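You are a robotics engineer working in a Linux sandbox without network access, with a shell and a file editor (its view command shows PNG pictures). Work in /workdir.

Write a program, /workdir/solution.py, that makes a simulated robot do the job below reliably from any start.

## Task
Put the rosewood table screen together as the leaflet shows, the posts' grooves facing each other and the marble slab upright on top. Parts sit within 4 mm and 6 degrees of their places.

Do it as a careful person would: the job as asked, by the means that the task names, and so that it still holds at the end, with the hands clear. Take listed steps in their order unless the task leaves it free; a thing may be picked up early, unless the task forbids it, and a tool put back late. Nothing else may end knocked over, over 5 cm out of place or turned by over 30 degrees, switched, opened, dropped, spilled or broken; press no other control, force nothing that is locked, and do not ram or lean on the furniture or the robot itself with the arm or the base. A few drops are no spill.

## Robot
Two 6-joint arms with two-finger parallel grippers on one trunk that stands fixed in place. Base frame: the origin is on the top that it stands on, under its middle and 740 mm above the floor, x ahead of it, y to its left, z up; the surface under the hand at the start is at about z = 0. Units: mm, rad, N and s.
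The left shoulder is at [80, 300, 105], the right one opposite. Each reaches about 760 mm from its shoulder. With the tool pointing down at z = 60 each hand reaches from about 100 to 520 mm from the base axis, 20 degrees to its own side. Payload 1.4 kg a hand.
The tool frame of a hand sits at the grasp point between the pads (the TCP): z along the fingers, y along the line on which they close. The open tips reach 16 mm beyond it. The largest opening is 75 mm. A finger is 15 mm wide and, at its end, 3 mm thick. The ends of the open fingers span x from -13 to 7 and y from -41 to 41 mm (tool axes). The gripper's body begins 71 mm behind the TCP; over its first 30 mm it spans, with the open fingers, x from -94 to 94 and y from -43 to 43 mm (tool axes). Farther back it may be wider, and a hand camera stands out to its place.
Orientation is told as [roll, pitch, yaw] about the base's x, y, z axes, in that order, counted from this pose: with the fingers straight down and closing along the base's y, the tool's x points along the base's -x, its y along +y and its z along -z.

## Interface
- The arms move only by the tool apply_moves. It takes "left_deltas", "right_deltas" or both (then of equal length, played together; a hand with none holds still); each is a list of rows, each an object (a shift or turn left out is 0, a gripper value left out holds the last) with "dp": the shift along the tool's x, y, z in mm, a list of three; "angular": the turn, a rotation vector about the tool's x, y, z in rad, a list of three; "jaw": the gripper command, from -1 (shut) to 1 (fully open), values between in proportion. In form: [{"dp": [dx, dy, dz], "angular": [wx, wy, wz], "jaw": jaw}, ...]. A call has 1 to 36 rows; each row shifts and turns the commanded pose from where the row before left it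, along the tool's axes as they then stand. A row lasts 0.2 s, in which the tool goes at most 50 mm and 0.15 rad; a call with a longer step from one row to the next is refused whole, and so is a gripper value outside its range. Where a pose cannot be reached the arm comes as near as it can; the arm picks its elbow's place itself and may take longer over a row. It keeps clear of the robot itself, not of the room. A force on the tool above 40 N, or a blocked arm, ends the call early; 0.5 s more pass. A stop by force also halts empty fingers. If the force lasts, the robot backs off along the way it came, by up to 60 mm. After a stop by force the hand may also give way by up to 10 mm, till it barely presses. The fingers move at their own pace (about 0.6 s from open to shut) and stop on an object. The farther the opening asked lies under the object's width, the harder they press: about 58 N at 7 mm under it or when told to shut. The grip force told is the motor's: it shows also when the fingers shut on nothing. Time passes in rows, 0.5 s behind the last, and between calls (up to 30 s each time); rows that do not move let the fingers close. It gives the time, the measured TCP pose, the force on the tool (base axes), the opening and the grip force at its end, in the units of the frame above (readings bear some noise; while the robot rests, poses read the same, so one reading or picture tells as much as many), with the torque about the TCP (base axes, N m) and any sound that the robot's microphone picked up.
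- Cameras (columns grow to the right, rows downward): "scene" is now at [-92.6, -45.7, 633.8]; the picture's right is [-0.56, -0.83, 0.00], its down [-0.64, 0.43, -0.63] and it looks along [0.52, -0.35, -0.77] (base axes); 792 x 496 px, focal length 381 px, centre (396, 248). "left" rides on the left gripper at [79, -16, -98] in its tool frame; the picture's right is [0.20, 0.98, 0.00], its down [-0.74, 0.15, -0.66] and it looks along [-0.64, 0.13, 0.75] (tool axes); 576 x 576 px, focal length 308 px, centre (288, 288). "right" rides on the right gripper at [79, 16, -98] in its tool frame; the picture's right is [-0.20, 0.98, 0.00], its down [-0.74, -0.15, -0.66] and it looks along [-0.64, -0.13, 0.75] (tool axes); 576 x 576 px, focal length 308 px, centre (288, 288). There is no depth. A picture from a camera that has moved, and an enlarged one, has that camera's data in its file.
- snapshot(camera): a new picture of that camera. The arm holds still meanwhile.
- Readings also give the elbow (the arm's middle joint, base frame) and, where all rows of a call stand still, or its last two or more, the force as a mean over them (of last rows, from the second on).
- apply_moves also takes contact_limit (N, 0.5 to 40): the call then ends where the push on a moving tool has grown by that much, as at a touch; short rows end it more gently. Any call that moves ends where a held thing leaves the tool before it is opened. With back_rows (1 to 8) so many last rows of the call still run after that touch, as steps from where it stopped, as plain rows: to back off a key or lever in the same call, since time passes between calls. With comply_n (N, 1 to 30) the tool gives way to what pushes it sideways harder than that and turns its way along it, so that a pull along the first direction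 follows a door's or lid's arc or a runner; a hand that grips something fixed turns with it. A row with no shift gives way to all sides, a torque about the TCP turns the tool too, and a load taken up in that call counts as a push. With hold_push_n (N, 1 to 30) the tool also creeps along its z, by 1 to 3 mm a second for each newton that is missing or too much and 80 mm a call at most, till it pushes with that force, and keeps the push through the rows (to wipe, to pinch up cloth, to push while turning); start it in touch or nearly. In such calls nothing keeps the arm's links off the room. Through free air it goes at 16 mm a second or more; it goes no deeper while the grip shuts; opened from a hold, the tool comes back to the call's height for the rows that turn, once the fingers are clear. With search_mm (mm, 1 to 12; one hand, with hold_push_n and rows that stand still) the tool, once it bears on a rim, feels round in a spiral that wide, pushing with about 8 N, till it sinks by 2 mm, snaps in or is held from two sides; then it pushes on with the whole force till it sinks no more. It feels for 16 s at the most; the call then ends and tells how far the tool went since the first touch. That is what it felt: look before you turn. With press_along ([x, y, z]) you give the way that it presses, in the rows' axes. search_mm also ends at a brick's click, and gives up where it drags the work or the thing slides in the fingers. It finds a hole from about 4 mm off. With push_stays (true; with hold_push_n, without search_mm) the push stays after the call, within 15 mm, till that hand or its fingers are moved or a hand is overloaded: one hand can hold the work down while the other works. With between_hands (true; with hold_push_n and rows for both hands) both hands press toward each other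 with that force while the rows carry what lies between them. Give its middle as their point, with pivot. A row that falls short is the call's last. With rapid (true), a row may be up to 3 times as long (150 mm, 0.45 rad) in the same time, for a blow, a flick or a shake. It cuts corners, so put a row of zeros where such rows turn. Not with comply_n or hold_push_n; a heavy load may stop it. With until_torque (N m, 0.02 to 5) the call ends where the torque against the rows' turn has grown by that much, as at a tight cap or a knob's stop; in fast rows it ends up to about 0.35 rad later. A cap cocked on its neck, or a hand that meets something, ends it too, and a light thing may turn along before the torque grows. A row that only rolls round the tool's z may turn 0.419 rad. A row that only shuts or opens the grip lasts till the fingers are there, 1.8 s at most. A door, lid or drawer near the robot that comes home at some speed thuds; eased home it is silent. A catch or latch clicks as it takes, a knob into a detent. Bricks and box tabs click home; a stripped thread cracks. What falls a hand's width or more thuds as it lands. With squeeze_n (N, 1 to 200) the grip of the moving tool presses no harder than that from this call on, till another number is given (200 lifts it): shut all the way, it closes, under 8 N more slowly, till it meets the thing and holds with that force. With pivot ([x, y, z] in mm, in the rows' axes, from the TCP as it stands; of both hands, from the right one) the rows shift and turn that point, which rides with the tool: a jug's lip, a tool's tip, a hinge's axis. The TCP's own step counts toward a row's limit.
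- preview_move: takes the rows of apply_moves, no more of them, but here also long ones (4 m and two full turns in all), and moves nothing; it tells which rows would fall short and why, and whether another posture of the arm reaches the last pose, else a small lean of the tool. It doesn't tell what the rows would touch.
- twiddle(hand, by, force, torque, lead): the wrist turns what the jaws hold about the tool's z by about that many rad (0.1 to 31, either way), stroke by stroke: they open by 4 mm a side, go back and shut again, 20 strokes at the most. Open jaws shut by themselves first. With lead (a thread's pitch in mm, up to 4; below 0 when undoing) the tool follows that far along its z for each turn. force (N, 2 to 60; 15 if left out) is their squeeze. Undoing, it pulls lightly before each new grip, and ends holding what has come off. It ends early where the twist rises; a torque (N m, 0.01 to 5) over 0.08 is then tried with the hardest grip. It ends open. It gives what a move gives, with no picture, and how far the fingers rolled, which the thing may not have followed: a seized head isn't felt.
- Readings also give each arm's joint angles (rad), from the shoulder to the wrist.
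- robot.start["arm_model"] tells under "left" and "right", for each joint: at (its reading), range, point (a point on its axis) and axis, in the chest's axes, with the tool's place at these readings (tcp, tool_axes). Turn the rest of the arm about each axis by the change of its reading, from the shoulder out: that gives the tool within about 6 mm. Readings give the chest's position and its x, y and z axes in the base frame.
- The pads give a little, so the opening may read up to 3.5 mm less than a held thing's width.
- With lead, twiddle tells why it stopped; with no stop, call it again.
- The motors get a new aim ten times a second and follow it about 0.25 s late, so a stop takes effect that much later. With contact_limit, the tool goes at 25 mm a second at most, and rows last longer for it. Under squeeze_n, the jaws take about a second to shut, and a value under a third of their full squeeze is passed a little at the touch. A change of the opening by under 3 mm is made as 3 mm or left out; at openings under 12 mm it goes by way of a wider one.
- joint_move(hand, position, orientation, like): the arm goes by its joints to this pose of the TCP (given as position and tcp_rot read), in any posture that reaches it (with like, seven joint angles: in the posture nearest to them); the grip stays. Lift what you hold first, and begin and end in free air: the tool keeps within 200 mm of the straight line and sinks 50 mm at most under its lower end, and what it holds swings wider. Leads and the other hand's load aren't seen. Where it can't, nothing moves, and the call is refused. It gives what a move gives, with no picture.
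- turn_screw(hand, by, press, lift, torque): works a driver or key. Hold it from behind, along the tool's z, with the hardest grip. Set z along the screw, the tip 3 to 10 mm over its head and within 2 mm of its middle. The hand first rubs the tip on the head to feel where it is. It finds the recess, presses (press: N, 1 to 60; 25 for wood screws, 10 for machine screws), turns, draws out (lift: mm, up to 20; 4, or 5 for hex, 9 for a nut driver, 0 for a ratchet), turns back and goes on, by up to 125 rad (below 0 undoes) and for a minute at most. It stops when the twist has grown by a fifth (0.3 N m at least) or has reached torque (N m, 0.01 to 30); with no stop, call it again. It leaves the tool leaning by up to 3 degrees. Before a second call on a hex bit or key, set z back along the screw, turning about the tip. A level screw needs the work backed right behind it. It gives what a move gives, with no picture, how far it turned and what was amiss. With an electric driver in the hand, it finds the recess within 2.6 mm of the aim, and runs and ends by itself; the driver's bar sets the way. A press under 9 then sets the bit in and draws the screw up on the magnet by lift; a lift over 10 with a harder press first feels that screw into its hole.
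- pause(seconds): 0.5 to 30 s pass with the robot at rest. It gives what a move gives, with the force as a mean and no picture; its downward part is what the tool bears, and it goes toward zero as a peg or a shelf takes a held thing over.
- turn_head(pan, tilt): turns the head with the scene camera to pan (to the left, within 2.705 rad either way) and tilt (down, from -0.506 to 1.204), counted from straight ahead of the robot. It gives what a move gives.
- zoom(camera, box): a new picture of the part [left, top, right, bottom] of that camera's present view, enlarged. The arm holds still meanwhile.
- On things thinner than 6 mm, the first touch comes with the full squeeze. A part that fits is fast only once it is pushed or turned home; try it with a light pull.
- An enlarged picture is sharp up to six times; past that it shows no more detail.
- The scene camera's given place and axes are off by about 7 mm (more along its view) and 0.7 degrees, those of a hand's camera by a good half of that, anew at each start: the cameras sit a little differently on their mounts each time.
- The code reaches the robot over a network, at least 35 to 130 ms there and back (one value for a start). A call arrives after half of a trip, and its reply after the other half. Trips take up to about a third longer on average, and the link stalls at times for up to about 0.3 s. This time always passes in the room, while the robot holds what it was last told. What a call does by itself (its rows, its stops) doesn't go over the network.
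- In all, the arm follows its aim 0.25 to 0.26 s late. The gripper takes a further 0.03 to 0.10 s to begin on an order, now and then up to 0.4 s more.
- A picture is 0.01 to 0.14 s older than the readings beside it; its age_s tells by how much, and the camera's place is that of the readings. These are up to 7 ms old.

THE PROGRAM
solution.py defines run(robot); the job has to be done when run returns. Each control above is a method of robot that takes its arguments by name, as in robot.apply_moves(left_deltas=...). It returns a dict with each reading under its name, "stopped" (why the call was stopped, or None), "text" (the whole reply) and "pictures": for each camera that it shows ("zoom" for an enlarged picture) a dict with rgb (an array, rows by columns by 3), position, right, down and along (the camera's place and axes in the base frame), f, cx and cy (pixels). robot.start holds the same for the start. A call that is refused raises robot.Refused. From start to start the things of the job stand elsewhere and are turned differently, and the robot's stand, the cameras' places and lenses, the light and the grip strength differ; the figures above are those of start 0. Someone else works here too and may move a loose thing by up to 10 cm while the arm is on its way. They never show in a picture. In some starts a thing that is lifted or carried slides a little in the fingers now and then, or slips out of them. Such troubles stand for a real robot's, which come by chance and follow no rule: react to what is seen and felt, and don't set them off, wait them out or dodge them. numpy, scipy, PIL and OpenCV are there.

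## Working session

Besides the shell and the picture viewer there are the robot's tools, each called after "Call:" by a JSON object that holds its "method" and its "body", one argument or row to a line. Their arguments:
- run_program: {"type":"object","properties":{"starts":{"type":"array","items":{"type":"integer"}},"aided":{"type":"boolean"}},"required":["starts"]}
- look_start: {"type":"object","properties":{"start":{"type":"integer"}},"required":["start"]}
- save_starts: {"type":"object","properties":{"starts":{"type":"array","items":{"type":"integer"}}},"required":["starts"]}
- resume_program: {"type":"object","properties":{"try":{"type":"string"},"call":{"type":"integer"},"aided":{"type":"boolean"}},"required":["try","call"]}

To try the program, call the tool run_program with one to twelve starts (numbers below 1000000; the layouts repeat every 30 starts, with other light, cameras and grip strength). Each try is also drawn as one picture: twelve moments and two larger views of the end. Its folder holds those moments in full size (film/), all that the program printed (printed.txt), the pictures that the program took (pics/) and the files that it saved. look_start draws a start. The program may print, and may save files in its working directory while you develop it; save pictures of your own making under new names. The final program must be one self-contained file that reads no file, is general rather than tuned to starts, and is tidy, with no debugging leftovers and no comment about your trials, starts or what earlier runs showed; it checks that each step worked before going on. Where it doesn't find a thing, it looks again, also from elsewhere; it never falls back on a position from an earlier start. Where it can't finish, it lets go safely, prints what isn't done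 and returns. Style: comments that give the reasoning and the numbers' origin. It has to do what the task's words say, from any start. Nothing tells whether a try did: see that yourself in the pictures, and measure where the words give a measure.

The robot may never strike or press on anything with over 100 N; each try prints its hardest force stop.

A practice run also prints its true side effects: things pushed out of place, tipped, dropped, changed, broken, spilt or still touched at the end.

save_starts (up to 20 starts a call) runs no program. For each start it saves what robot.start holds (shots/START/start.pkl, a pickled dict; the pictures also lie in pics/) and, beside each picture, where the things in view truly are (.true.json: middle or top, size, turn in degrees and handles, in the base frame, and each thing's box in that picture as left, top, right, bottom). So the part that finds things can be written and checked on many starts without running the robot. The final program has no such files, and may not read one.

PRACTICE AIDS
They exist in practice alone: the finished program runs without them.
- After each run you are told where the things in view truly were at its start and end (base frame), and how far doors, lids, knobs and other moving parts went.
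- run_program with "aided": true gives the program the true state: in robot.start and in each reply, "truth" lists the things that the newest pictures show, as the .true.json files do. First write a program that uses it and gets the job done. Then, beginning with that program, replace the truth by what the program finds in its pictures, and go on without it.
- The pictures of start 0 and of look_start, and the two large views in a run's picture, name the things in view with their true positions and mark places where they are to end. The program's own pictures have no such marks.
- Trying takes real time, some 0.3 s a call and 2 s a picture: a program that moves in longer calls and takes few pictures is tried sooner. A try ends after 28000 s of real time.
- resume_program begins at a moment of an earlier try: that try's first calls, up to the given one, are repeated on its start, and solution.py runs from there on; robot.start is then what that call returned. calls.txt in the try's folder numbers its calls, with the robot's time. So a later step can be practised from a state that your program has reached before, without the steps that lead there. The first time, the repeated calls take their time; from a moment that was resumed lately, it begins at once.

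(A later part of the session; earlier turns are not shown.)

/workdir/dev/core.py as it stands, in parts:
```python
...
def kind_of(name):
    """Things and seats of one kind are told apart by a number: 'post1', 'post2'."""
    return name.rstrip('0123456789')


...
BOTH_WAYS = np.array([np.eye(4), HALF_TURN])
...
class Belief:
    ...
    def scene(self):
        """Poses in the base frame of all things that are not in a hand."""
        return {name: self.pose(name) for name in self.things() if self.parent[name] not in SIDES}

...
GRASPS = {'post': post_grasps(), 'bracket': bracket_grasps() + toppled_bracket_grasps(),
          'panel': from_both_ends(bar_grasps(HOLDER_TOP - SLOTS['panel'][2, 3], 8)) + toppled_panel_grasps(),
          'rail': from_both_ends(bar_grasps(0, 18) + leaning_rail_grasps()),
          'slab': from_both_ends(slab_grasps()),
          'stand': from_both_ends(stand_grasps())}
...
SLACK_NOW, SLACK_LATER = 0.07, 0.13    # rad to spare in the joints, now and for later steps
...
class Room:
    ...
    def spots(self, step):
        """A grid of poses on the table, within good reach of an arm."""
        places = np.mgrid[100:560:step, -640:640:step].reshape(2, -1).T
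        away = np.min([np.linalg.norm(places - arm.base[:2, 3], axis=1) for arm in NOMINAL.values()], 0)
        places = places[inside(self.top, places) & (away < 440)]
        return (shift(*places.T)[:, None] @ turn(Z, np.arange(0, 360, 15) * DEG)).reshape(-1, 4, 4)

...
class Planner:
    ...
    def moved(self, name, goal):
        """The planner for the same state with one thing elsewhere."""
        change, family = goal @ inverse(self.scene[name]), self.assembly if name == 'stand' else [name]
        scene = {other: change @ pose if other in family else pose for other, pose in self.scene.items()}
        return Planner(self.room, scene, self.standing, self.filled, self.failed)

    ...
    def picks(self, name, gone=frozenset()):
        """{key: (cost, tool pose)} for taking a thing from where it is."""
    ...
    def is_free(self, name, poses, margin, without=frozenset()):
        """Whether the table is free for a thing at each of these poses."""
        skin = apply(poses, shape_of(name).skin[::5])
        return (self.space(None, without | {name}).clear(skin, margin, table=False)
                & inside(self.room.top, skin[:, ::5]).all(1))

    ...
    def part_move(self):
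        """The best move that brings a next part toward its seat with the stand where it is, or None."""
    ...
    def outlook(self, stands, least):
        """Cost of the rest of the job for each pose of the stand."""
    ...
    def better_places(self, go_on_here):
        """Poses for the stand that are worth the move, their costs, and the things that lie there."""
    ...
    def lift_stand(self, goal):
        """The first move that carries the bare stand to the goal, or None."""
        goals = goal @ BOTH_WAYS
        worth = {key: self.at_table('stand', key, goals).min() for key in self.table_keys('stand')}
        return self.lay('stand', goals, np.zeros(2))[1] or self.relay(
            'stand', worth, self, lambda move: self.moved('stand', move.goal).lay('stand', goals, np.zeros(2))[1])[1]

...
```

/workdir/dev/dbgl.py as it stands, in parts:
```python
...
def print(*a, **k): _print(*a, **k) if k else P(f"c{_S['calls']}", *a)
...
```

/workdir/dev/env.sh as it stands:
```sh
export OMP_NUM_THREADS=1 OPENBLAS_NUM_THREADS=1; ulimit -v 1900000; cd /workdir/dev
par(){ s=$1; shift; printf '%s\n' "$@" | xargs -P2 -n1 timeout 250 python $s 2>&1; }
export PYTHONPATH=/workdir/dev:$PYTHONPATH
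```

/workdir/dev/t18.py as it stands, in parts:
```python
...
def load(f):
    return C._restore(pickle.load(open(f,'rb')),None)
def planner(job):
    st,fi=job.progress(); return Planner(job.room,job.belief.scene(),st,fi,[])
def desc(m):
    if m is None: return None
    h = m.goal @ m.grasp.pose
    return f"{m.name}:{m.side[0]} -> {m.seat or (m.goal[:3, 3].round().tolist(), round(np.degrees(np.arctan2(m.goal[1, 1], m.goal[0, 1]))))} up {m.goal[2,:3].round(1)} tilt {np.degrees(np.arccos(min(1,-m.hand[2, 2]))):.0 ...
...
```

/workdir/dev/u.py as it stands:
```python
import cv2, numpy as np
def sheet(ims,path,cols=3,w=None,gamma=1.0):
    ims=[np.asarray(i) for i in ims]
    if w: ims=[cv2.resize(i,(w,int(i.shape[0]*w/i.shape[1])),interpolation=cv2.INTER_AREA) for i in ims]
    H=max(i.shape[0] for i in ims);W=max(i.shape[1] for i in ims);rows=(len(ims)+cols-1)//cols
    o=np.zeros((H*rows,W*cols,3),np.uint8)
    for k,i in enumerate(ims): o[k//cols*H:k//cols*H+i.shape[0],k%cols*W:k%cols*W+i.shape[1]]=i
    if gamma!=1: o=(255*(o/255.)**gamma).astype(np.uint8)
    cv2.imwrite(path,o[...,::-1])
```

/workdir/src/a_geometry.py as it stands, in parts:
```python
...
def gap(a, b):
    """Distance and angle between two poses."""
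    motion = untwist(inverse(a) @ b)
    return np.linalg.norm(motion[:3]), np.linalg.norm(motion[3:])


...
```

```bash
cd /workdir/dev; . ./env.sh; cat > t21.py <<'E'
from t18 import *
def yaw(T): return round(np.degrees(np.arctan2(T[1,0],T[0,0])))
for f in sys.argv[1:]:
    job=load(f); pl=planner(job); t=time.time()
    move=pl.part_move(); print(f,'part_move',desc(move), 'here', pl.outlook(pl.scene['stand'] @ BOTH_WAYS, SLACK_NOW + 0.02), time.time()-t)
    tried=[]
    for goal,cost,inway in zip(*pl.better_places(bool(move))):
        if any(far < 25 and angle < 0.2 for far, angle in (gap(goal, other) for other in tried)): continue
        tried.append(goal)
        if len(tried)>12: break
        fut=pl.moved('stand',goal); t=time.time()
        print('  ',goal[:2,3],yaw(goal),round(cost,1),inway, None if inway else (desc(pl.lift_stand(goal)), desc(fut.part_move())), round(time.time()-t,1))
E
python t21.py ../runs/057_start160/state_{192,219,245}.pkl
```

```text
../runs/057_start160/state_192.pkl part_move None here [inf inf] 3.4119763374328613
   [200. -40.] 90 177.2 [] (None, None) 2.7
   [180. -20.] 105 177.2 [] (None, None) 2.7
   [160. -60.] -120 179.5 ['rail'] None 0.0
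   [120. -60.] -135 186.7 ['rail'] None 0.0
   [160. -40.] 75 187.2 ['rail'] None 0.0
   [200. -80.] 90 187.4 ['rail'] None 0.0
   [160. -60.] 60 187.4 ['rail'] None 0.0
   [180. -80.] 60 187.6 ['rail'] None 0.0
   [140. -40.] 90 187.8 ['rail'] None 0.0
   [160. -40.] 105 187.9 ['rail'] None 0.0
   [160. -40.] -105 188.0 ['rail'] None 0.0
   [120. -20.] 75 188.2 ['rail'] None 0.0
../runs/057_start160/state_219.pkl part_move None here [inf inf] 3.6837611198425293
   [160. -60.] -120 169.5 [] (None, None) 2.9
   [200. -60.] 90 176.7 [] (None, None) 2.9
   [160. -60.] 60 177.5 [] (None, None) 2.7
   [180. -80.] 60 177.6 [] (None, None) 2.9
   [180. -80.] -120 178.9 [] (None, None) 3.1
   [160. -20.] -120 179.6 [] (None, None) 2.7
   [180. -40.] -105 179.9 [] (None, None) 2.7
   [160. -40.] 45 180.6 [] (None, None) 2.8
   [160. -60.] 30 183.0 [] (None, None) 2.8
   [120. -60.] -135 186.7 ['rail'] None 0.0
   [180. -20.] 105 187.2 ['rail'] None 0.0
   [160. -40.] 75 187.2 ['rail'] None 0.0
../runs/057_start160/state_245.pkl part_move None here [inf inf] 3.458852767944336
   [160. -60.] -120 169.5 [] (None, None) 2.8
   [200. -60.] 90 176.7 [] (None, None) 2.8
   [120. -60.] -135 176.8 [] (None, 'post1:r -> ([206.0, -198.0, 9.0], -165) up [1. 0. 0.] tilt 20>20 drop 0') 3.2
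   [160. -40.] 75 177.2 [] (None, None) 2.7
   [160. -60.] 60 177.5 [] (None, None) 2.7
   [180. -80.] 60 177.6 [] (None, None) 2.8
   [140. -40.] 90 177.9 [] (None, None) 2.7
   [160. -40.] 105 178.0 [] (None, None) 2.6
   [160. -40.] -105 178.1 [] (None, None) 2.6
   [120. -20.] 75 178.2 [] (None, None) 2.7
   [160. -80.] 75 178.2 [] (None, None) 2.6
   [120. -60.] 60 178.3 [] (None, 'post2:r -> ([190.0, -76.0, 9.0], 180) up [1. 0. 0.] tilt 0>0 drop 0') 3.0
```

```bash
cd /workdir/dev; grep -E "plan\(|Trouble|home|  at post2" ../runs/057_start167/log.txt | cut -c1-130 | sed -E 's/ +/ /g' | sed -n 7,44p
```

```text
[148] at post2 [ 207.1 -457.3 8.9] rel [ 224.9 -406.9 9. 54.7 -77.4 54.7]
[148] ## c148 425s plan(13s) post2:r -> ([234.0, -547.0], -150) tilt 18 drop 0
[172] at post2 [ 280.1 -520.2 8.9] rel [ 233.7 -546.9 9. -110.5 -29.5 -110.4]
[172] ## c172 461s plan(6s) stand:r -> ([300.0, -380.0], 15) tilt 35 drop 0
[188] at post2 [ 280.1 -520.3 8.9] rel [ 233.7 -547. 9. -110.5 -29.6 -110.4]
[188] ## c188 484s plan(0s) post2:r -> post2 tilt 63 drop 0
[202] ## c202 Trouble: the post2 is not where it was.
[207] ## c207 Trouble: the post2 is not where it was.
[211] ## c211 Trouble: the post2 is not where it was.
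[211] ## c211 Trouble: the post2 can be put nowhere.
[239] at post2 [ 235.3 -550.5 9. ] rel [ 189.2 -577.6 9. -110.1 -30. -110.1]
[239] ## c239 557s plan(1s) post2:r -> post2 tilt 70 drop 0
[282] at post2 [ 233.5 -400.1 80.2] rel [-78.1 -0. 26.5 -0.1 0.3 89.8]
[282] ## c282 615s plan(0s) post2:r -> post2 tilt 48 drop 0
[326] at post2 [ 232.3 -398.9 82.5] rel [-78.2 -0.1 28.9 0. -1. -90.2]
[326] ## c326 676s plan(0s) post2:r -> post2 tilt 48 drop 0
[369] at post2 [ 233.4 -398.8 81.2] rel [-78. -0. 27.5 0. 0.3 89.7]
[369] ## c369 732s plan(0s) post2:r -> post2 tilt 48 drop 0
[413] at post2 [ 232.3 -397.8 82.6] rel [-78.2 -0.1 29. 0. -0.9 -90.2]
[413] ## c413 790s plan(0s) post2:r -> post2 tilt 48 drop 0
[458] at post2 [ 230.2 -398.1 81.1] rel [-78.1 -0. 27.5 0.1 0.2 89.7]
[458] ## c458 854s plan(0s) post2:r -> post2 tilt 48 drop 0
[502] at post2 [ 230. -398.7 80.1] rel [-78.3 -0.1 26.5 -0.1 0.2 89.9]
[502] ## c502 906s plan(0s) post2:r -> post2 tilt 48 drop 0
[517] ## c517 Trouble: the post2 is not where it was.
[550] at post2 [ 230.2 -398.2 81.1] rel [-78.1 -0. 27.5 0. 0.3 90.1]
[550] ## c550 964s plan(0s) post2:r -> post2 tilt 48 drop 0
[595] at post2 [ 230. -399.3 80.2] rel [-78.4 -0.1 26.6 -0.1 0.2 90. ]
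[595] ## c595 1022s plan(0s) post2:r -> post2 tilt 48 drop 0
[612] ## c612 Trouble: the post2 is not where it was.
[654] at post2 [ 232.1 -396.9 81.3] rel [-78.3 -0.1 27.8 -0. 0.2 89.8]
[654] ## c654 1154s plan(0s) post2:r -> post2 tilt 48 drop 0
[698] at post2 [ 232.5 -397.7 80.8] rel [-78.2 -0.2 27.3 -0.1 0.2 0.3]
[698] ## c698 1207s plan(1s) bracket1:r -> bracket1 tilt 55 drop 0
[728] at post2 [ 232.2 -397.8 81. ] rel [-78.3 -0.3 27.4 -0.1 0.2 0.3]
[728] ## c728 1252s plan(1s) bracket2:r -> bracket2 tilt 50 drop 0
[765] at post2 [ 233. -399.5 81.1] rel [-78.3 -0.3 27.5 -0.1 0.2 0.3]
[765] ## c765 1311s plan(2s) bracket3:r -> ([340.0, -40.0], 120) tilt 24 drop 0
```

```bash
cd /workdir/dev; . ./env.sh; ./lg 57_start167 188 283 "line to|settled|jaw" | grep -E "post2|##" | cut -c1-120 | head -70; cat so.py
```

```text
[188] ## c188 484s plan(0s) post2:r -> post2 tilt 63 drop 0
[193] fit 82 c193 r post2 True-MOVED 0.06/0.46 sh0.52 f 580 [-0. -23.6 -14.6 0.2 -0. 0. ]
[195] fit 83 c195 r post2 True 0.36/0.25 sh0.83 f 530 [0.1 0.2 -0.7 -0.1 -0. -0. ]
[201] fit 84 c201 r post2 False 0.24/0.25/0.26 sh0.55 f 462 [-0.2 -0.7 0.1 -0.9 0.1 0.1]
[202] fit 85 c202 s post2 None 0.13/0.15 sh0.07 f 1612 [0.2 0.4 -0.1 0.2 -0.1 -0.1]
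[202] ## c202 Trouble: the post2 is not where it was.
[206] fit 86 c206 r post2 False 0.11/0.16/0.14 sh0.56 f 346 [-0. -0.7 -0.1 -0.9 0. 0.1]
[207] ## c207 Trouble: the post2 is not where it was.
[210] fit 88 c210 r post2 False 0.23/0.24/0.25 sh0.55 f 461 [-0.1 -0.7 -0.1 -0.9 0.1 0.1]
[211] fit 89 c211 s post2 None 0.14/0.15/0.20 sh0.06 f 1622 [0.5 0.5 -0.2 0.3 -0.1 -0.1]
[211] ## c211 Trouble: the post2 is not where it was.
[211] ## c211 Trouble: the post2 can be put nowhere.
[216] ## take stock
[224] credit post2 support 0.04 match 0.00 size 181 -> 0
[224] fit 93 c224 s post2 id 0.02/0.04/0.03/0.02 sh0.63 f 1622 [-0.2 0.2 2.8 -0.9 0.2 0. ]
[227] fit 94 c227 s post2 id 0.04/0.03/0.09/0.09/0.04/0.07 sh0.26 f 1622 [-0.3 -7.3 -38.2 2.8 0. 0. ]
[228] fit 95 c228 s post2 id 0.04/0.02/0.04/0.02/0.04/0.03/0.05/0.04 sh0.27 f 1622 [20. 0.1 15.3 -0. -7.3 0. ]
[232] credit post2 support 0.16 match 0.37 size 258 -> 0
[232] credit post2 support 0.21 match 0.37 size 246 -> 0
[232] credit post2 support 0.20 match -0.26 size 240 -> 0
[232] credit post2 support 0.35 match 0.38 size 149 -> 0
[232] credit post2 support 0.33 match 0.36 size 164 -> 0
[232] credit post2 support 0.34 match 0.37 size 152 -> 0
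[232] credit post2 support 0.32 match 0.37 size 158 -> 0
[232] credit post2 support 0.16 match -0.30 size 279 -> 0
[232] fit 96 c232 s post2 id 0.16/0.21/0.20/0.35/0.33/0.34/0.32/0.16 sh1.00 f 1612 [-3.4 0.1 14.9 -0. -0.7 -0. ]
[236] credit post2 support 0.08 match 0.00 size 182 -> 0
[236] credit post2 support 0.07 match 0.00 size 278 -> 0
[236] credit post2 support 0.07 match 0.00 size 265 -> 0
[236] credit post2 support 0.07 match 0.00 size 179 -> 0
[236] fit 99 c236 r post2 id 0.08/0.07/0.07/0.07 sh0.85 f 588 [-0.1 -0.3 -1.4 2.3 -1.9 0.1]
[237] credit post2 support 0.58 match 0.94 size 310 -> 285
[237] credit post2 support 0.55 match 0.82 size 310 -> 251
[237] credit post2 support 0.53 match 0.93 size 216 -> 242
[237] credit post2 support 0.24 match 0.85 size 310 -> 0
[237] credit post2 support 0.63 match 0.94 size 216 -> 265
[237] credit post2 support 0.62 match 0.82 size 216 -> 241
[237] credit post2 support 0.35 match 0.94 size 310 -> 0
[237] credit post2 support 0.56 match 0.83 size 216 -> 228
[237] fit 100 c237 r post2 id 0.58/0.55/0.53/0.24/0.63/0.62/0.35/0.56 sh1.00 f 846 [0.1 3.3 -4.3 0.4 0. -0. ]
[239] ## c239 557s plan(1s) post2:r -> post2 tilt 70 drop 0
[243] fit 101 c243 r post2 True 0.66/0.65 sh1.00 f 582 [-0.1 0.3 -0.8 -0.1 -0.1 -0. ]
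[245] fit 102 c245 r post2 True 0.65/0.65 sh1.00 f 555 [-0.3 -0. -0.1 0. -0.1 0. ]
[251] fit 103 c251 r post2 True 0.68/0.68/0.68 sh0.80 f 536 [-0.1 -0. 0.2 0.3 -0.3 -0.1]
[256] fit 104 c256 r post2 True 0.58/0.59/0.58 sh0.80 f 392 [-0.1 -0.1 -0.1 0. -0. -0. ]
[258] fit 106 c258 r post2 True 0.55/0.54/0.55 sh0.80 f 402 [-0. -0. -0.1 0. -0. -0. ]
[261] fit 108 c261 r post2 True 0.53/0.53/0.53 sh0.80 f 400 [-0. -0. -0.1 -0. -0. -0.1]
[272] ## take stock
[282] credit post2 support 0.69 match 0.92 size 170 -> 255
[282] fit 114 c282 s post2 id 0.42/0.69/0.77/0.77 sh0.33 f 1605 [0.1 -0.2 -1.1 -0.1 -0.3 0.2]
[282] ## c282 615s plan(0s) post2:r -> post2 tilt 48 drop 0
import pickle,sys,glob,cv2
from u import sheet
d=glob.glob(f"/workdir/runs/0*{sys.argv[1]}")[0];O=pickle.load(open(d+'/ov.pkl','rb'));idx=[]
for a in sys.argv[2:]:
    idx+=list(range(len(O)))[slice(*[int(x) if x else None for x in a.split(':')])] if ':' in a else [int(a)]
sheet([cv2.imdecode(O[i],1)[...,::-1] for i in idx],'/tmp/a.png',cols=4 if len(idx)>6 else 3)
```

```bash
cd /workdir/dev; . ./env.sh; grep -E " id " ../runs/057_start167/log.txt | grep post2 | cut -c1-110 | tail -14;  python so.py 57_start167 81 82 83 84 86 100 114 $(grep -E " id " ../runs/057_start167/log.txt | grep post2 | tail -14 | awk '{print $3}' | sed -n '3,7p')
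```

```text
[228]   fit 95 c228 s post2 id 0.04/0.02/0.04/0.02/0.04/0.03/0.05/0.04 sh0.27 f 1622 [20.   0.1 15.3 -0.  -7.3
[232]   fit 96 c232 s post2 id 0.16/0.21/0.20/0.35/0.33/0.34/0.32/0.16 sh1.00 f 1612 [-3.4  0.1 14.9 -0.  -0.7
[236]   fit 99 c236 r post2 id 0.08/0.07/0.07/0.07 sh0.85 f 588 [-0.1 -0.3 -1.4  2.3 -1.9  0.1]
[237]   fit 100 c237 r post2 id 0.58/0.55/0.53/0.24/0.63/0.62/0.35/0.56 sh1.00 f 846 [ 0.1  3.3 -4.3  0.4  0. 
[282]   fit 114 c282 s post2 id 0.42/0.69/0.77/0.77 sh0.33 f 1605 [ 0.1 -0.2 -1.1 -0.1 -0.3  0.2]
[326]   fit 135 c326 s post2 id 0.81/0.27/0.81/0.52 sh0.35 f 1622 [-0.3 -0.2 -0.8  0.   0.3 -0. ]
[369]   fit 155 c369 s post2 id 0.39/0.68/0.43/0.77 sh0.33 f 1622 [ 0.1 -0.1 -0.1 -0.2 -0.2 -0. ]
[413]   fit 176 c413 s post2 id 0.81/0.37/0.80/0.50 sh0.34 f 1605 [-0.3 -0.3 -0.8  0.   0.4  0.1]
[458]   fit 196 c458 s post2 id 0.48/0.69/0.78/0.79 sh0.32 f 1612 [ 0.1 -0.2 -0.3 -0.2 -0.  -0.1]
[502]   fit 217 c502 s post2 id 0.81/0.43/0.82/0.53 sh0.20 f 1622 [ 0.2  0.1  0.1  0.2 -0.1 -0.1]
[550]   fit 240 c550 s post2 id 0.59/0.44/0.81/0.83 sh0.32 f 1605 [ 0.1 -0.2  0.2 -0.2 -0.3  0.2]
[595]   fit 261 c595 s post2 id 0.76/0.45/0.85/0.57 sh0.20 f 1622 [ 0.4  0.3  0.   0.2 -0.1 -0.1]
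[654]   fit 282 c654 s post2 id 0.37/0.68/0.50/0.77 sh0.33 f 1622 [ 0.2 -0.5  0.3 -0.1 -0.2  0. ]
[698]   fit 303 c698 s post2 id 0.84/0.26/0.83/0.53 sh0.35 f 1622 [-0.4 -0.4 -0.6 -0.   0.3  0.3]
```

View /tmp/a.png

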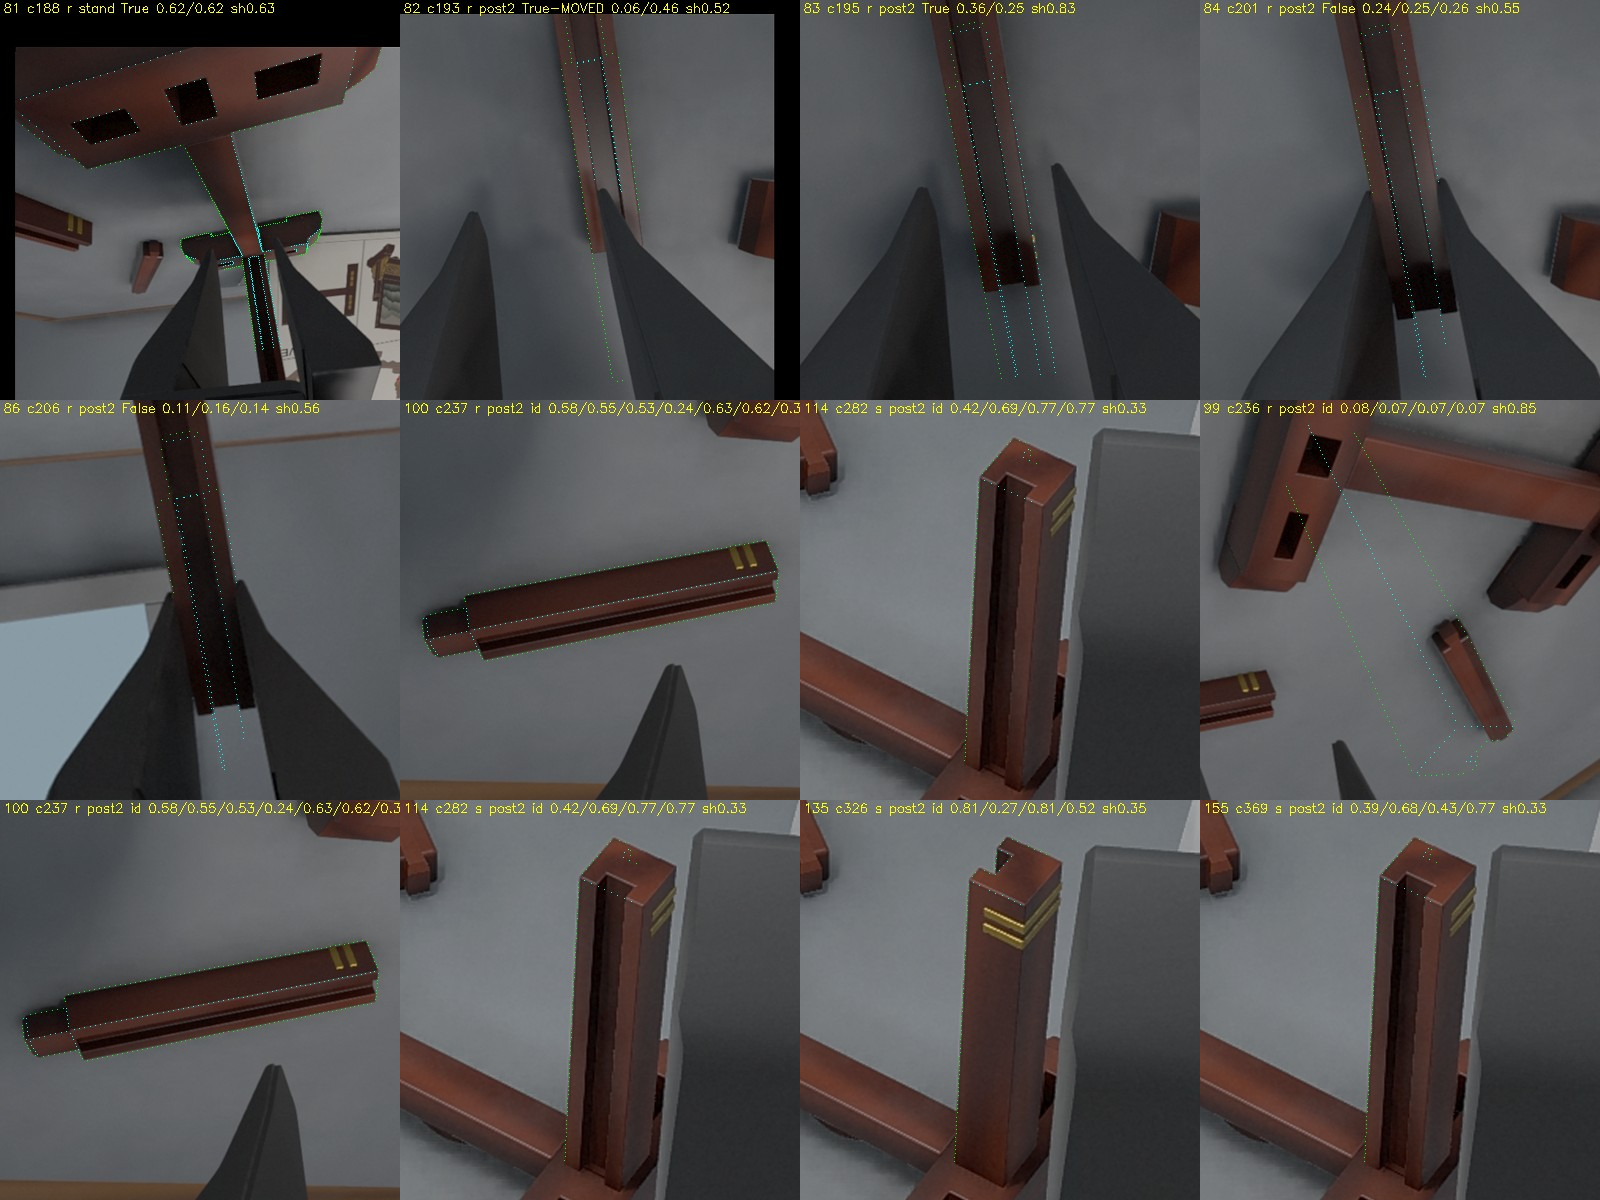

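```bash
cd /workdir/dev; . ./env.sh; grep -h "plan(" ../runs/040_start130/log.txt ../runs/038_start100/log.txt | cut -c1-100 | sed -E 's/ +/ /g' | awk 'NR<7 || /c[0-9][0-9] /'; grep "  at " ../runs/040_start130/log.txt | head -12 | cut -c1-60;  cat > t22.py <<'E'
from t18 import *
def yaw(T): return round(np.degrees(np.arctan2(T[1,0],T[0,0])))
job=load(sys.argv[1]); pl=planner(job)
for n,T in pl.scene.items(): print(n,T[:3,3],yaw(T), {k:round(float(v[0]),1) for k,v in list(pl.picks(n).items())[:8]} if kind_of(n) in GRASPS else '')
print('top',job.room.top.round().tolist()[::3]); print('limits',job.room.limits.round().tolist()[::4]); print(job.room.parked)
stands=job.room.spots(20); print(len(stands)); stands=stands[pl.is_free('stand', stands, 14.0, pl.assembly | pl.low)]; print(len(stands), stands[:,:2,3].min(0), stands[:,:2,3].max(0))
o=pl.outlook(stands,SLACK_LATER); print(np.isfinite(o).sum())
E
python t22.py ../runs/057_start160/state_245.pkl; sed -n '/^def ends_show/,/^def moments/p' ../src/e_vision.py; sed -n '/def relabel/,/def scene/p' ../src/d_belief.py
```

```text
[30] ## c30 60s plan(34s) stand:r -> ([300.0, -80.0], 15) tilt 0 drop 0
[51] ## c51 121s plan(25s) stand:r -> ([300.0, -80.0], 15) tilt 0 drop 0
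[77] ## c77 184s plan(21s) stand:l -> ([300.0, -80.0], -165) tilt 15 drop 0
[103] ## c103 248s plan(22s) stand:l -> ([240.0, -40.0], -90) tilt 0 drop 0
[128] ## c128 303s plan(20s) post1:r -> ([236.0, -228.0], 105) tilt 18 drop 0
[157] ## c157 357s plan(19s) post1:r -> post2 tilt 55 drop 0
[20] ## c20 66s plan(44s) stand:r -> ([240.0, -40.0], 90) tilt 20 drop 0
[39] ## c39 147s plan(33s) stand:r -> ([240.0, -40.0], 90) tilt 20 drop 0
[64] ## c64 215s plan(25s) post1:r -> ([229.0, -231.0], -71) tilt 18 drop 0
[89] ## c89 278s plan(26s) post1:r -> post1 tilt 55 drop 0
[30]   at holder [245.7 185.8  10.4] rel [248.9 184.1  -0.  
[30]   at bracket1 [178.6 153.5  45.2] rel [-48.  -60.   20.
[30]   at bracket2 [197.3 188.9  45.2] rel [-48.  -20.   20.
[30]   at bracket3 [216.1 224.2  45.1] rel [-48.   20.   20.
[30]   at bracket4 [234.8 259.5  45.1] rel [-48.   60.   20.
[30]   at panel [248.9 184.2  25.2] rel [ 0.  0.  6.  0.  0.
[30]   at slab [289.9 162.5  88.5] rel [46.4  0.   6.   0.  
[30]   at leaflet1 [ 546.6 -106.7  132.6] rel [ 450.6 -116.3
[30]   at stand [266.4 -61.4  13.7] rel [266.4 -61.5  -0.1  
[30]   at post1 [ 247.4 -299.9    8.9] rel [ 226.6 -250.6   
[30]   at post2 [ 147.5 -268.9    9. ] rel [ 155.2 -216.    
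[30]   at rail [  14.9 -126.1    8. ] rel [  14.9 -126.1   -
holder [257.4 182.7  -0.1] -28 
bracket1 [186.9 152.2  20.5] -28 {('left', 1): 3.5, ('left', 2): 0.5, ('left', 3): 0.5, ('left', 4): 0.5, ('left', 8): 3.5, ('left', 9): 0.5, ('left', 10): 0.5, ('left', 11): 0.5}
bracket2 [205.6 187.5  20.6] -28 {('left', 2): 0.5, ('left', 9): 0.5, ('left', 21): 0.5, ('left', 22): 0.5, ('left', 32): 3.5, ('left', 33): 0.5, ('left', 34): 1.5}
bracket3 [224.3 222.9  20.6] -28 {('left', 32): 3.5}
bracket4 [243.  258.2  20.7] -28 {('left', 1): 3.5, ('left', 8): 3.5, ('left', 20): 3.5, ('left', 21): 1.5, ('left', 32): 3.5, ('left', 33): 3.5}
panel [257.4 182.7   5.9] 62 {}
slab [298.4 161.    6. ] 62 {('right', 0): 1.2, ('right', 1): 1.2, ('right', 2): 1.2, ('right', 3): 1.2}
leaflet1 [ 458.4 -124.4    0.1] -84 
leaflet2 [ 500.1 -133.2    0. ] 96 
stand [273.5 -69.6   0.1] 37 {}
post1 [ 233.3 -258.5    8.9] -70 {('right', 118): 3.7, ('right', 122): 1.0, ('right', 123): 0.0, ('right', 125): 0.7, ('right', 128): 0.0, ('right', 129): 0.0, ('right', 131): 0.0, ('right', 133): 0.0}
post2 [ 161.4 -223.4    9. ] -90 {('right', 123): 0.0, ('right', 129): 0.0, ('right', 131): 0.3}
rail [ 99.1 109.2   0. ] -16 {('right', 0): 0.0, ('right', 1): 0.0, ('right', 2): 0.0, ('right', 3): 1.0, ('right', 4): 0.0, ('right', 5): 0.0, ('right', 6): 0.0, ('right', 7): 0.0}
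top [[567.0, -340.0], [519.0, 95.0], [385.0, 261.0], [250.0, 335.0], [30.0, 338.0], [-12.0, 310.0], [-109.0, -148.0], [-2.0, -332.0], [255.0, -419.0], [539.0, -383.0], [564.0, -357.0]]
limits [[692.0, -340.0], [560.0, 342.0], [142.0, 499.0], [-139.0, 382.0], [-221.0, -213.0], [60.0, -515.0], [642.0, -461.0]]
{'right': array([-0.7, -0.3,  1.4,  1.4,  0. ,  0. ]), 'left': array([ 0.3, -0.3,  1.4,  1.4,  0. ,  0. ])}
15528
456 [ 100. -300.] [220.  80.]
367
def ends_show(view, shape, pose, others):
    """Whether both ends of a long thing are in sight, and its colour stops at them.

    Only the ends tell a post from the rail or from the table's wooden rim, and its top from its foot.
    """
    looks, free = view.colour(shape.colour), ~silhouettes(view, np.eye(4), others, 2)
    way = 15 * np.eye(3)[np.ptp(shape.corners, axis=0).argmax()]
    own, *slid = (silhouettes(view, np.eye(4), [(shape, pose @ shift(*k * way))], 1) for k in (0, 1, -1))
    ends = [(free[own & ~back], looks[on & ~own & free]) for on, back in (slid, slid[::-1])]
    return view.covers(apply(pose, shape.corners)).all() and all(
        tip.sum() > 0.5 * tip.size and beyond.sum() <= 0.5 * beyond.size for tip, beyond in ends)


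def moments_of(outline):
    def relabel(self, name, symmetry):
        """Count a thing's pose in another frame, in which it looks the same."""
        slot, into = self.slots[name], adjoint(inverse(symmetry))
        self.local[name] = self.local[name] @ symmetry
        self.cov[slot] = into @ self.cov[slot]
        self.cov[:, slot] = self.cov[:, slot] @ into.T

    def drop(self, name):
        for member in self.family(name):
            del self.parent[member], self.local[member]

    def loosen(self, name, cov):
        self.cov[self.slots[name], self.slots[name]] += cov

    def things(self):
        return [name for name in self.parent if kind_of(name) in SHAPES]

    def family(self, name):
        return [name] + [other for other in self.things() if self.parent[other] == name]

    def scene(self):
```

```bash
cd /workdir/dev; . ./env.sh; grep -E "leaflet" ../runs/057_start160/log.txt | head -12 | cut -c1-130;  python so.py 57_start160 $(grep -E " id " ../runs/057_start160/log.txt | grep leaflet | head -3 | awk '{print $3}'); cd ../runs; for d in 04[5-9]_* 057_*; do grep -h "  at leaflet2" $d/log.txt | head -1 | sed "s/^/$d /" | sed -E 's/ +/ /g' | cut -c1-110; done | head -30
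```

```text
[18]     credit leaflet1 support 0.77 match 0.97 size 228 -> 284
[18]   fit 1 c18 s leaflet1 id 0.77 sh1.00 f 907 [ 2.6  0.6 -0.3 -0.1  0.3  2. ]
[19]     credit leaflet2 support 0.41 match 0.97 size 200 -> 197
[19]   fit 2 c19 s leaflet2 id 0.41 sh0.89 f 950 [-1.4  2.3  0.  -0.  -0.   8.8]
[50]   at leaflet1 [ 553.8 -112.5  132.6] rel [ 457.8 -122.6    0.1    0.     0.   -83.9]
[50]   at leaflet2 [ 403.8 -141.4  132.6] rel [ 499.7 -131.2    0.     0.     0.    96.1]
[74]   at leaflet1 [ 553.7 -113.3  132.6] rel [ 457.8 -123.2    0.1    0.1    0.   -84.1]
[74]   at leaflet2 [ 403.6 -142.1  132.5] rel [ 499.5 -132.1    0.     0.     0.    96. ]
[101]   at leaflet1 [ 553.9 -113.4  132.6] rel [ 457.9 -123.3    0.1    0.1    0.   -84. ]
[101]   at leaflet2 [ 403.7 -142.2  132.5] rel [ 499.6 -132.1    0.     0.     0.    96. ]
[122]   at leaflet1 [ 554.3 -115.   132.6] rel [ 458.4 -124.7    0.1    0.1    0.   -84.2]
[122]   at leaflet2 [ 404.1 -143.5  132.6] rel [ 500.  -133.6    0.     0.     0.    95.9]
045_start120 [49] at leaflet2 [617.3 401. 132.5] rel [520.8 400.7 0. -0. -0. -89.8]
045_start121 [36] at leaflet2 [619.5 498.6 132.5] rel [523. 498.6 0. -0. 0. -90. ]
045_start125 [144] at leaflet2 [611.1 546.9 132.5] rel [514.6 546.9 0. 0. 0. -90. ]
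045_start128 [38] at leaflet2 [614.4 498.3 132.5] rel [517.9 498.5 0. 0. 0. -90.1]
047_start121 [115] at leaflet2 [618.7 500.1 132.5] rel [522.2 500.1 0. -0. -0. -90.1]
047_start124 [63] at leaflet2 [615. 403.9 132.5] rel [518.5 404.1 0. -0. 0. -90.1]
047_start128 [80] at leaflet2 [619.4 494.3 132.5] rel [522.8 494.5 0.1 -0. 0. -90.1]
047_start133 [45] at leaflet2 [616.6 500.4 132.5] rel [520.1 500.1 0. -0. -0. -89.9]
048_start132 [45] at leaflet2 [ 589.4 -394.3 132.5] rel [ 492.8 -395.1 0.1 -0.1 -0. -89.6]
048_start136 [49] at leaflet2 [615.4 504.8 132.5] rel [518.9 505.1 0. -0. -0. -90.2]
048_start140 [42] at leaflet2 [619. 496.5 132.5] rel [522.5 496.9 0. -0. 0. -90.2]
048_start141 [45] at leaflet2 [ 545.2 -238.2 132.5] rel [ 449.1 -247.2 0.1 -0. 0. -84.7]
048_start142 [82] at leaflet2 [593.9 390.4 132.6] rel [497.3 390.6 0.1 0.1 0.2 -89.9]
048_start143 [71] at leaflet2 [615.6 506.4 132.5] rel [519.1 506. 0. -0. 0. -89.8]
048_start149 [63] at leaflet2 [604.4 391.4 132.5] rel [507.9 391.3 0. 0. 0. -89.9]
049_start150 [69] at leaflet2 [609.5 399.1 132.5] rel [512.9 399.5 0.1 0. 0.1 -90.2]
049_start151 [55] at leaflet2 [615.3 501. 132.5] rel [518.8 500.9 0. -0. -0. -89.9]
049_start152 [31] at leaflet2 [547.8 504.1 132.4] rel [451.3 502.7 0. 0.1 0.2 -88.9]
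049_start153 [234] at leaflet2 [606.9 722.1 132.5] rel [649.5 635.5 0. -0. 0. 26.3]
049_start155 [59] at leaflet2 [618.1 550.3 132.5] rel [521.7 550.5 -0. 0. -0. -90.1]
049_start156 [39] at leaflet2 [623.1 402.6 132.5] rel [526.5 402.8 0. 0. 0. -90. ]
049_start157 [95] at leaflet2 [617.5 500. 132.5] rel [521. 499.9 0. -0. -0. -90. ]
049_start158 [45] at leaflet2 [ 543.3 -316.2 132.5] rel [ 446.8 -318.5 0.1 -0. 0. -88.6]
049_start159 [40] at leaflet2 [610.9 549.3 132.5] rel [514.4 549.6 0. -0. -0. -90.2]
057_start160 [50] at leaflet2 [ 403.8 -141.4 132.6] rel [ 499.7 -131.2 0. 0. 0. 96.1]
057_start162 [38] at leaflet2 [602.4 408.4 132.5] rel [505.9 406.8 0. 0. 0.1 -88.9]
057_start163 [48] at leaflet2 [616.4 499.1 132.5] rel [519.9 499.3 0. -0. -0. -90.2]
057_start164 [66] at leaflet2 [614.4 501.3 132.5] rel [517.8 500.9 0.1 -0.1 -0. -89.9]
057_start165 [67] at leaflet2 [554.7 547.9 132.5] rel [458.2 548.5 0. 0. 0. -90.4]
057_start166 [55] at leaflet2 [613.2 498.9 132.5] rel [516.7 498.7 0. 0. 0. -89.8]
```

View /tmp/a.png

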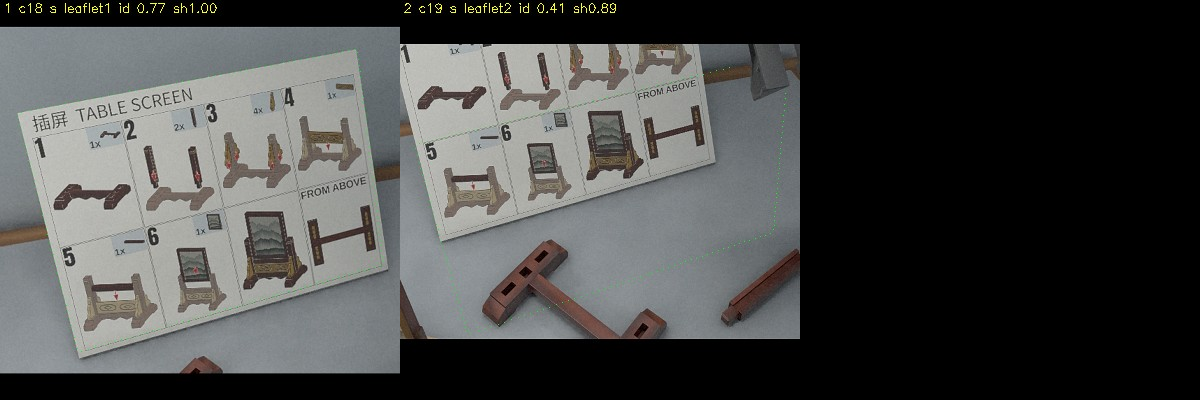

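```bash
cd /workdir/dev; . ./env.sh; sed -n 58,75p ../src/c_body.py; grep -n "\.joints(" ../src/*.py | grep -v "joints()" | cut -c8-150; sed -n '/def read_arm/,/def torques/p' ../src/d_belief.py
```

```text
        at_elbow = np.clip((UPPER_ARM ** 2 + fore ** 2 - span ** 2) / (2 * UPPER_ARM * fore), -1, 1)
        shoulder = np.arctan2(out, up) - np.arccos(at_shoulder)
        elbow = np.pi - np.arccos(at_elbow) + np.arctan2(FOREARM[1], FOREARM[0])
        return np.stack([yaw, shoulder, elbow, pitch + np.pi - shoulder - elbow, sway, roll], -1) - self.offsets

    def between(self, start, goal, step, angle=0.12):
        """Joints from start (left out) to goal, so close that the tool keeps to step and angle."""
        tools = self.tool(np.linspace(start, goal, 11))
        gaps = np.array([gap(a, b) for a, b in zip(tools, tools[1:])])
        return np.linspace(start, goal, int(10 * (gaps / [step, angle]).max()) + 2)[1:]

    def guarded(self, q, margin):
        """For each row of q, whether the hand comes within the margin of where the robot holds it back.

        The robot keeps it off its own body, going by the readings.  The sizes are fitted to some
        300 poses at which preview_move begins to refuse, and are good to about 5 mm.
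        """
        nominal = NOMINAL[self.side]
g_plan.py:93:        spare = np.minimum(*(slack(self.arm.joints(shift(z=z) @ hands)) for z in (0, rise)))
g_plan.py:105:        good[good] = self.fits(self.arm.joints(hands[good]), skin, margin, table=False)
g_plan.py:113:        if self.fits(self.arm.joints(shift(z=[4]) @ hand), skin, TIGHT - 0.5)[0]:
g_plan.py:128:            q = self.arm.joints(shift(*steps.T) @ hand)
g_plan.py:140:        aside = self.arm.joints(shift(*DETOURS.T)[:, None] @ self.arm.tool(ends)).reshape(-1, 6)
g_plan.py:432:                start, end = during.arm.joints(shift(*np.transpose([way[-1] for way in move.ways[1:3]]))
h_arm.py:42:        solved = self.nominal.joints(self.reading(reply))
h_arm.py:47:        self.belief.read_arm(self.side, joints, self.nominal.joints(self.aim), opening)
h_arm.py:109:            q = self.belief.linkage(self.side, q).joints(goal)
h_arm.py:120:            way += [*self.nominal.joints(poses[:-1]), b]
i_eyes.py:49:            joints = NOMINAL[camera].joints(camera_pose(picture) @ inverse(self.mounts[camera]))
j_job.py:95:        plumb = space.arm.joints(shift(z=-drops) @ arm.pose())
j_job.py:161:                  & (np.abs(NOMINAL[side].joints(tools) - q).max(1) < 1e-6)]
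j_job.py:356:        q = space.arm.joints(cameras @ inverse(self.eyes.mounts[side])).reshape(-1, 6)
    def read_arm(self, side, joints, aimed, opening):
        """Take in new readings of an arm, and the joint angles that it was aimed at."""
        moved = np.linalg.norm(joints - self.joints.get(side, joints))
        keep = np.exp(-moved / REST_RANGE)
        rest = slice(self.slots[side].stop - 6, self.slots[side].stop)
        self.terms[side][-1] *= keep
        self.cov[rest] *= keep
        self.cov[:, rest] *= keep
        self.cov[rest, rest] += (1 - keep ** 2) * np.diag(JOINT_TERMS[-1] ** 2)
        self.joints[side], self.opening[side] = joints, opening
        self.lag[side] = np.tanh(np.nan_to_num(aimed - joints) / 0.004)

    def torques(self, side, q):
```

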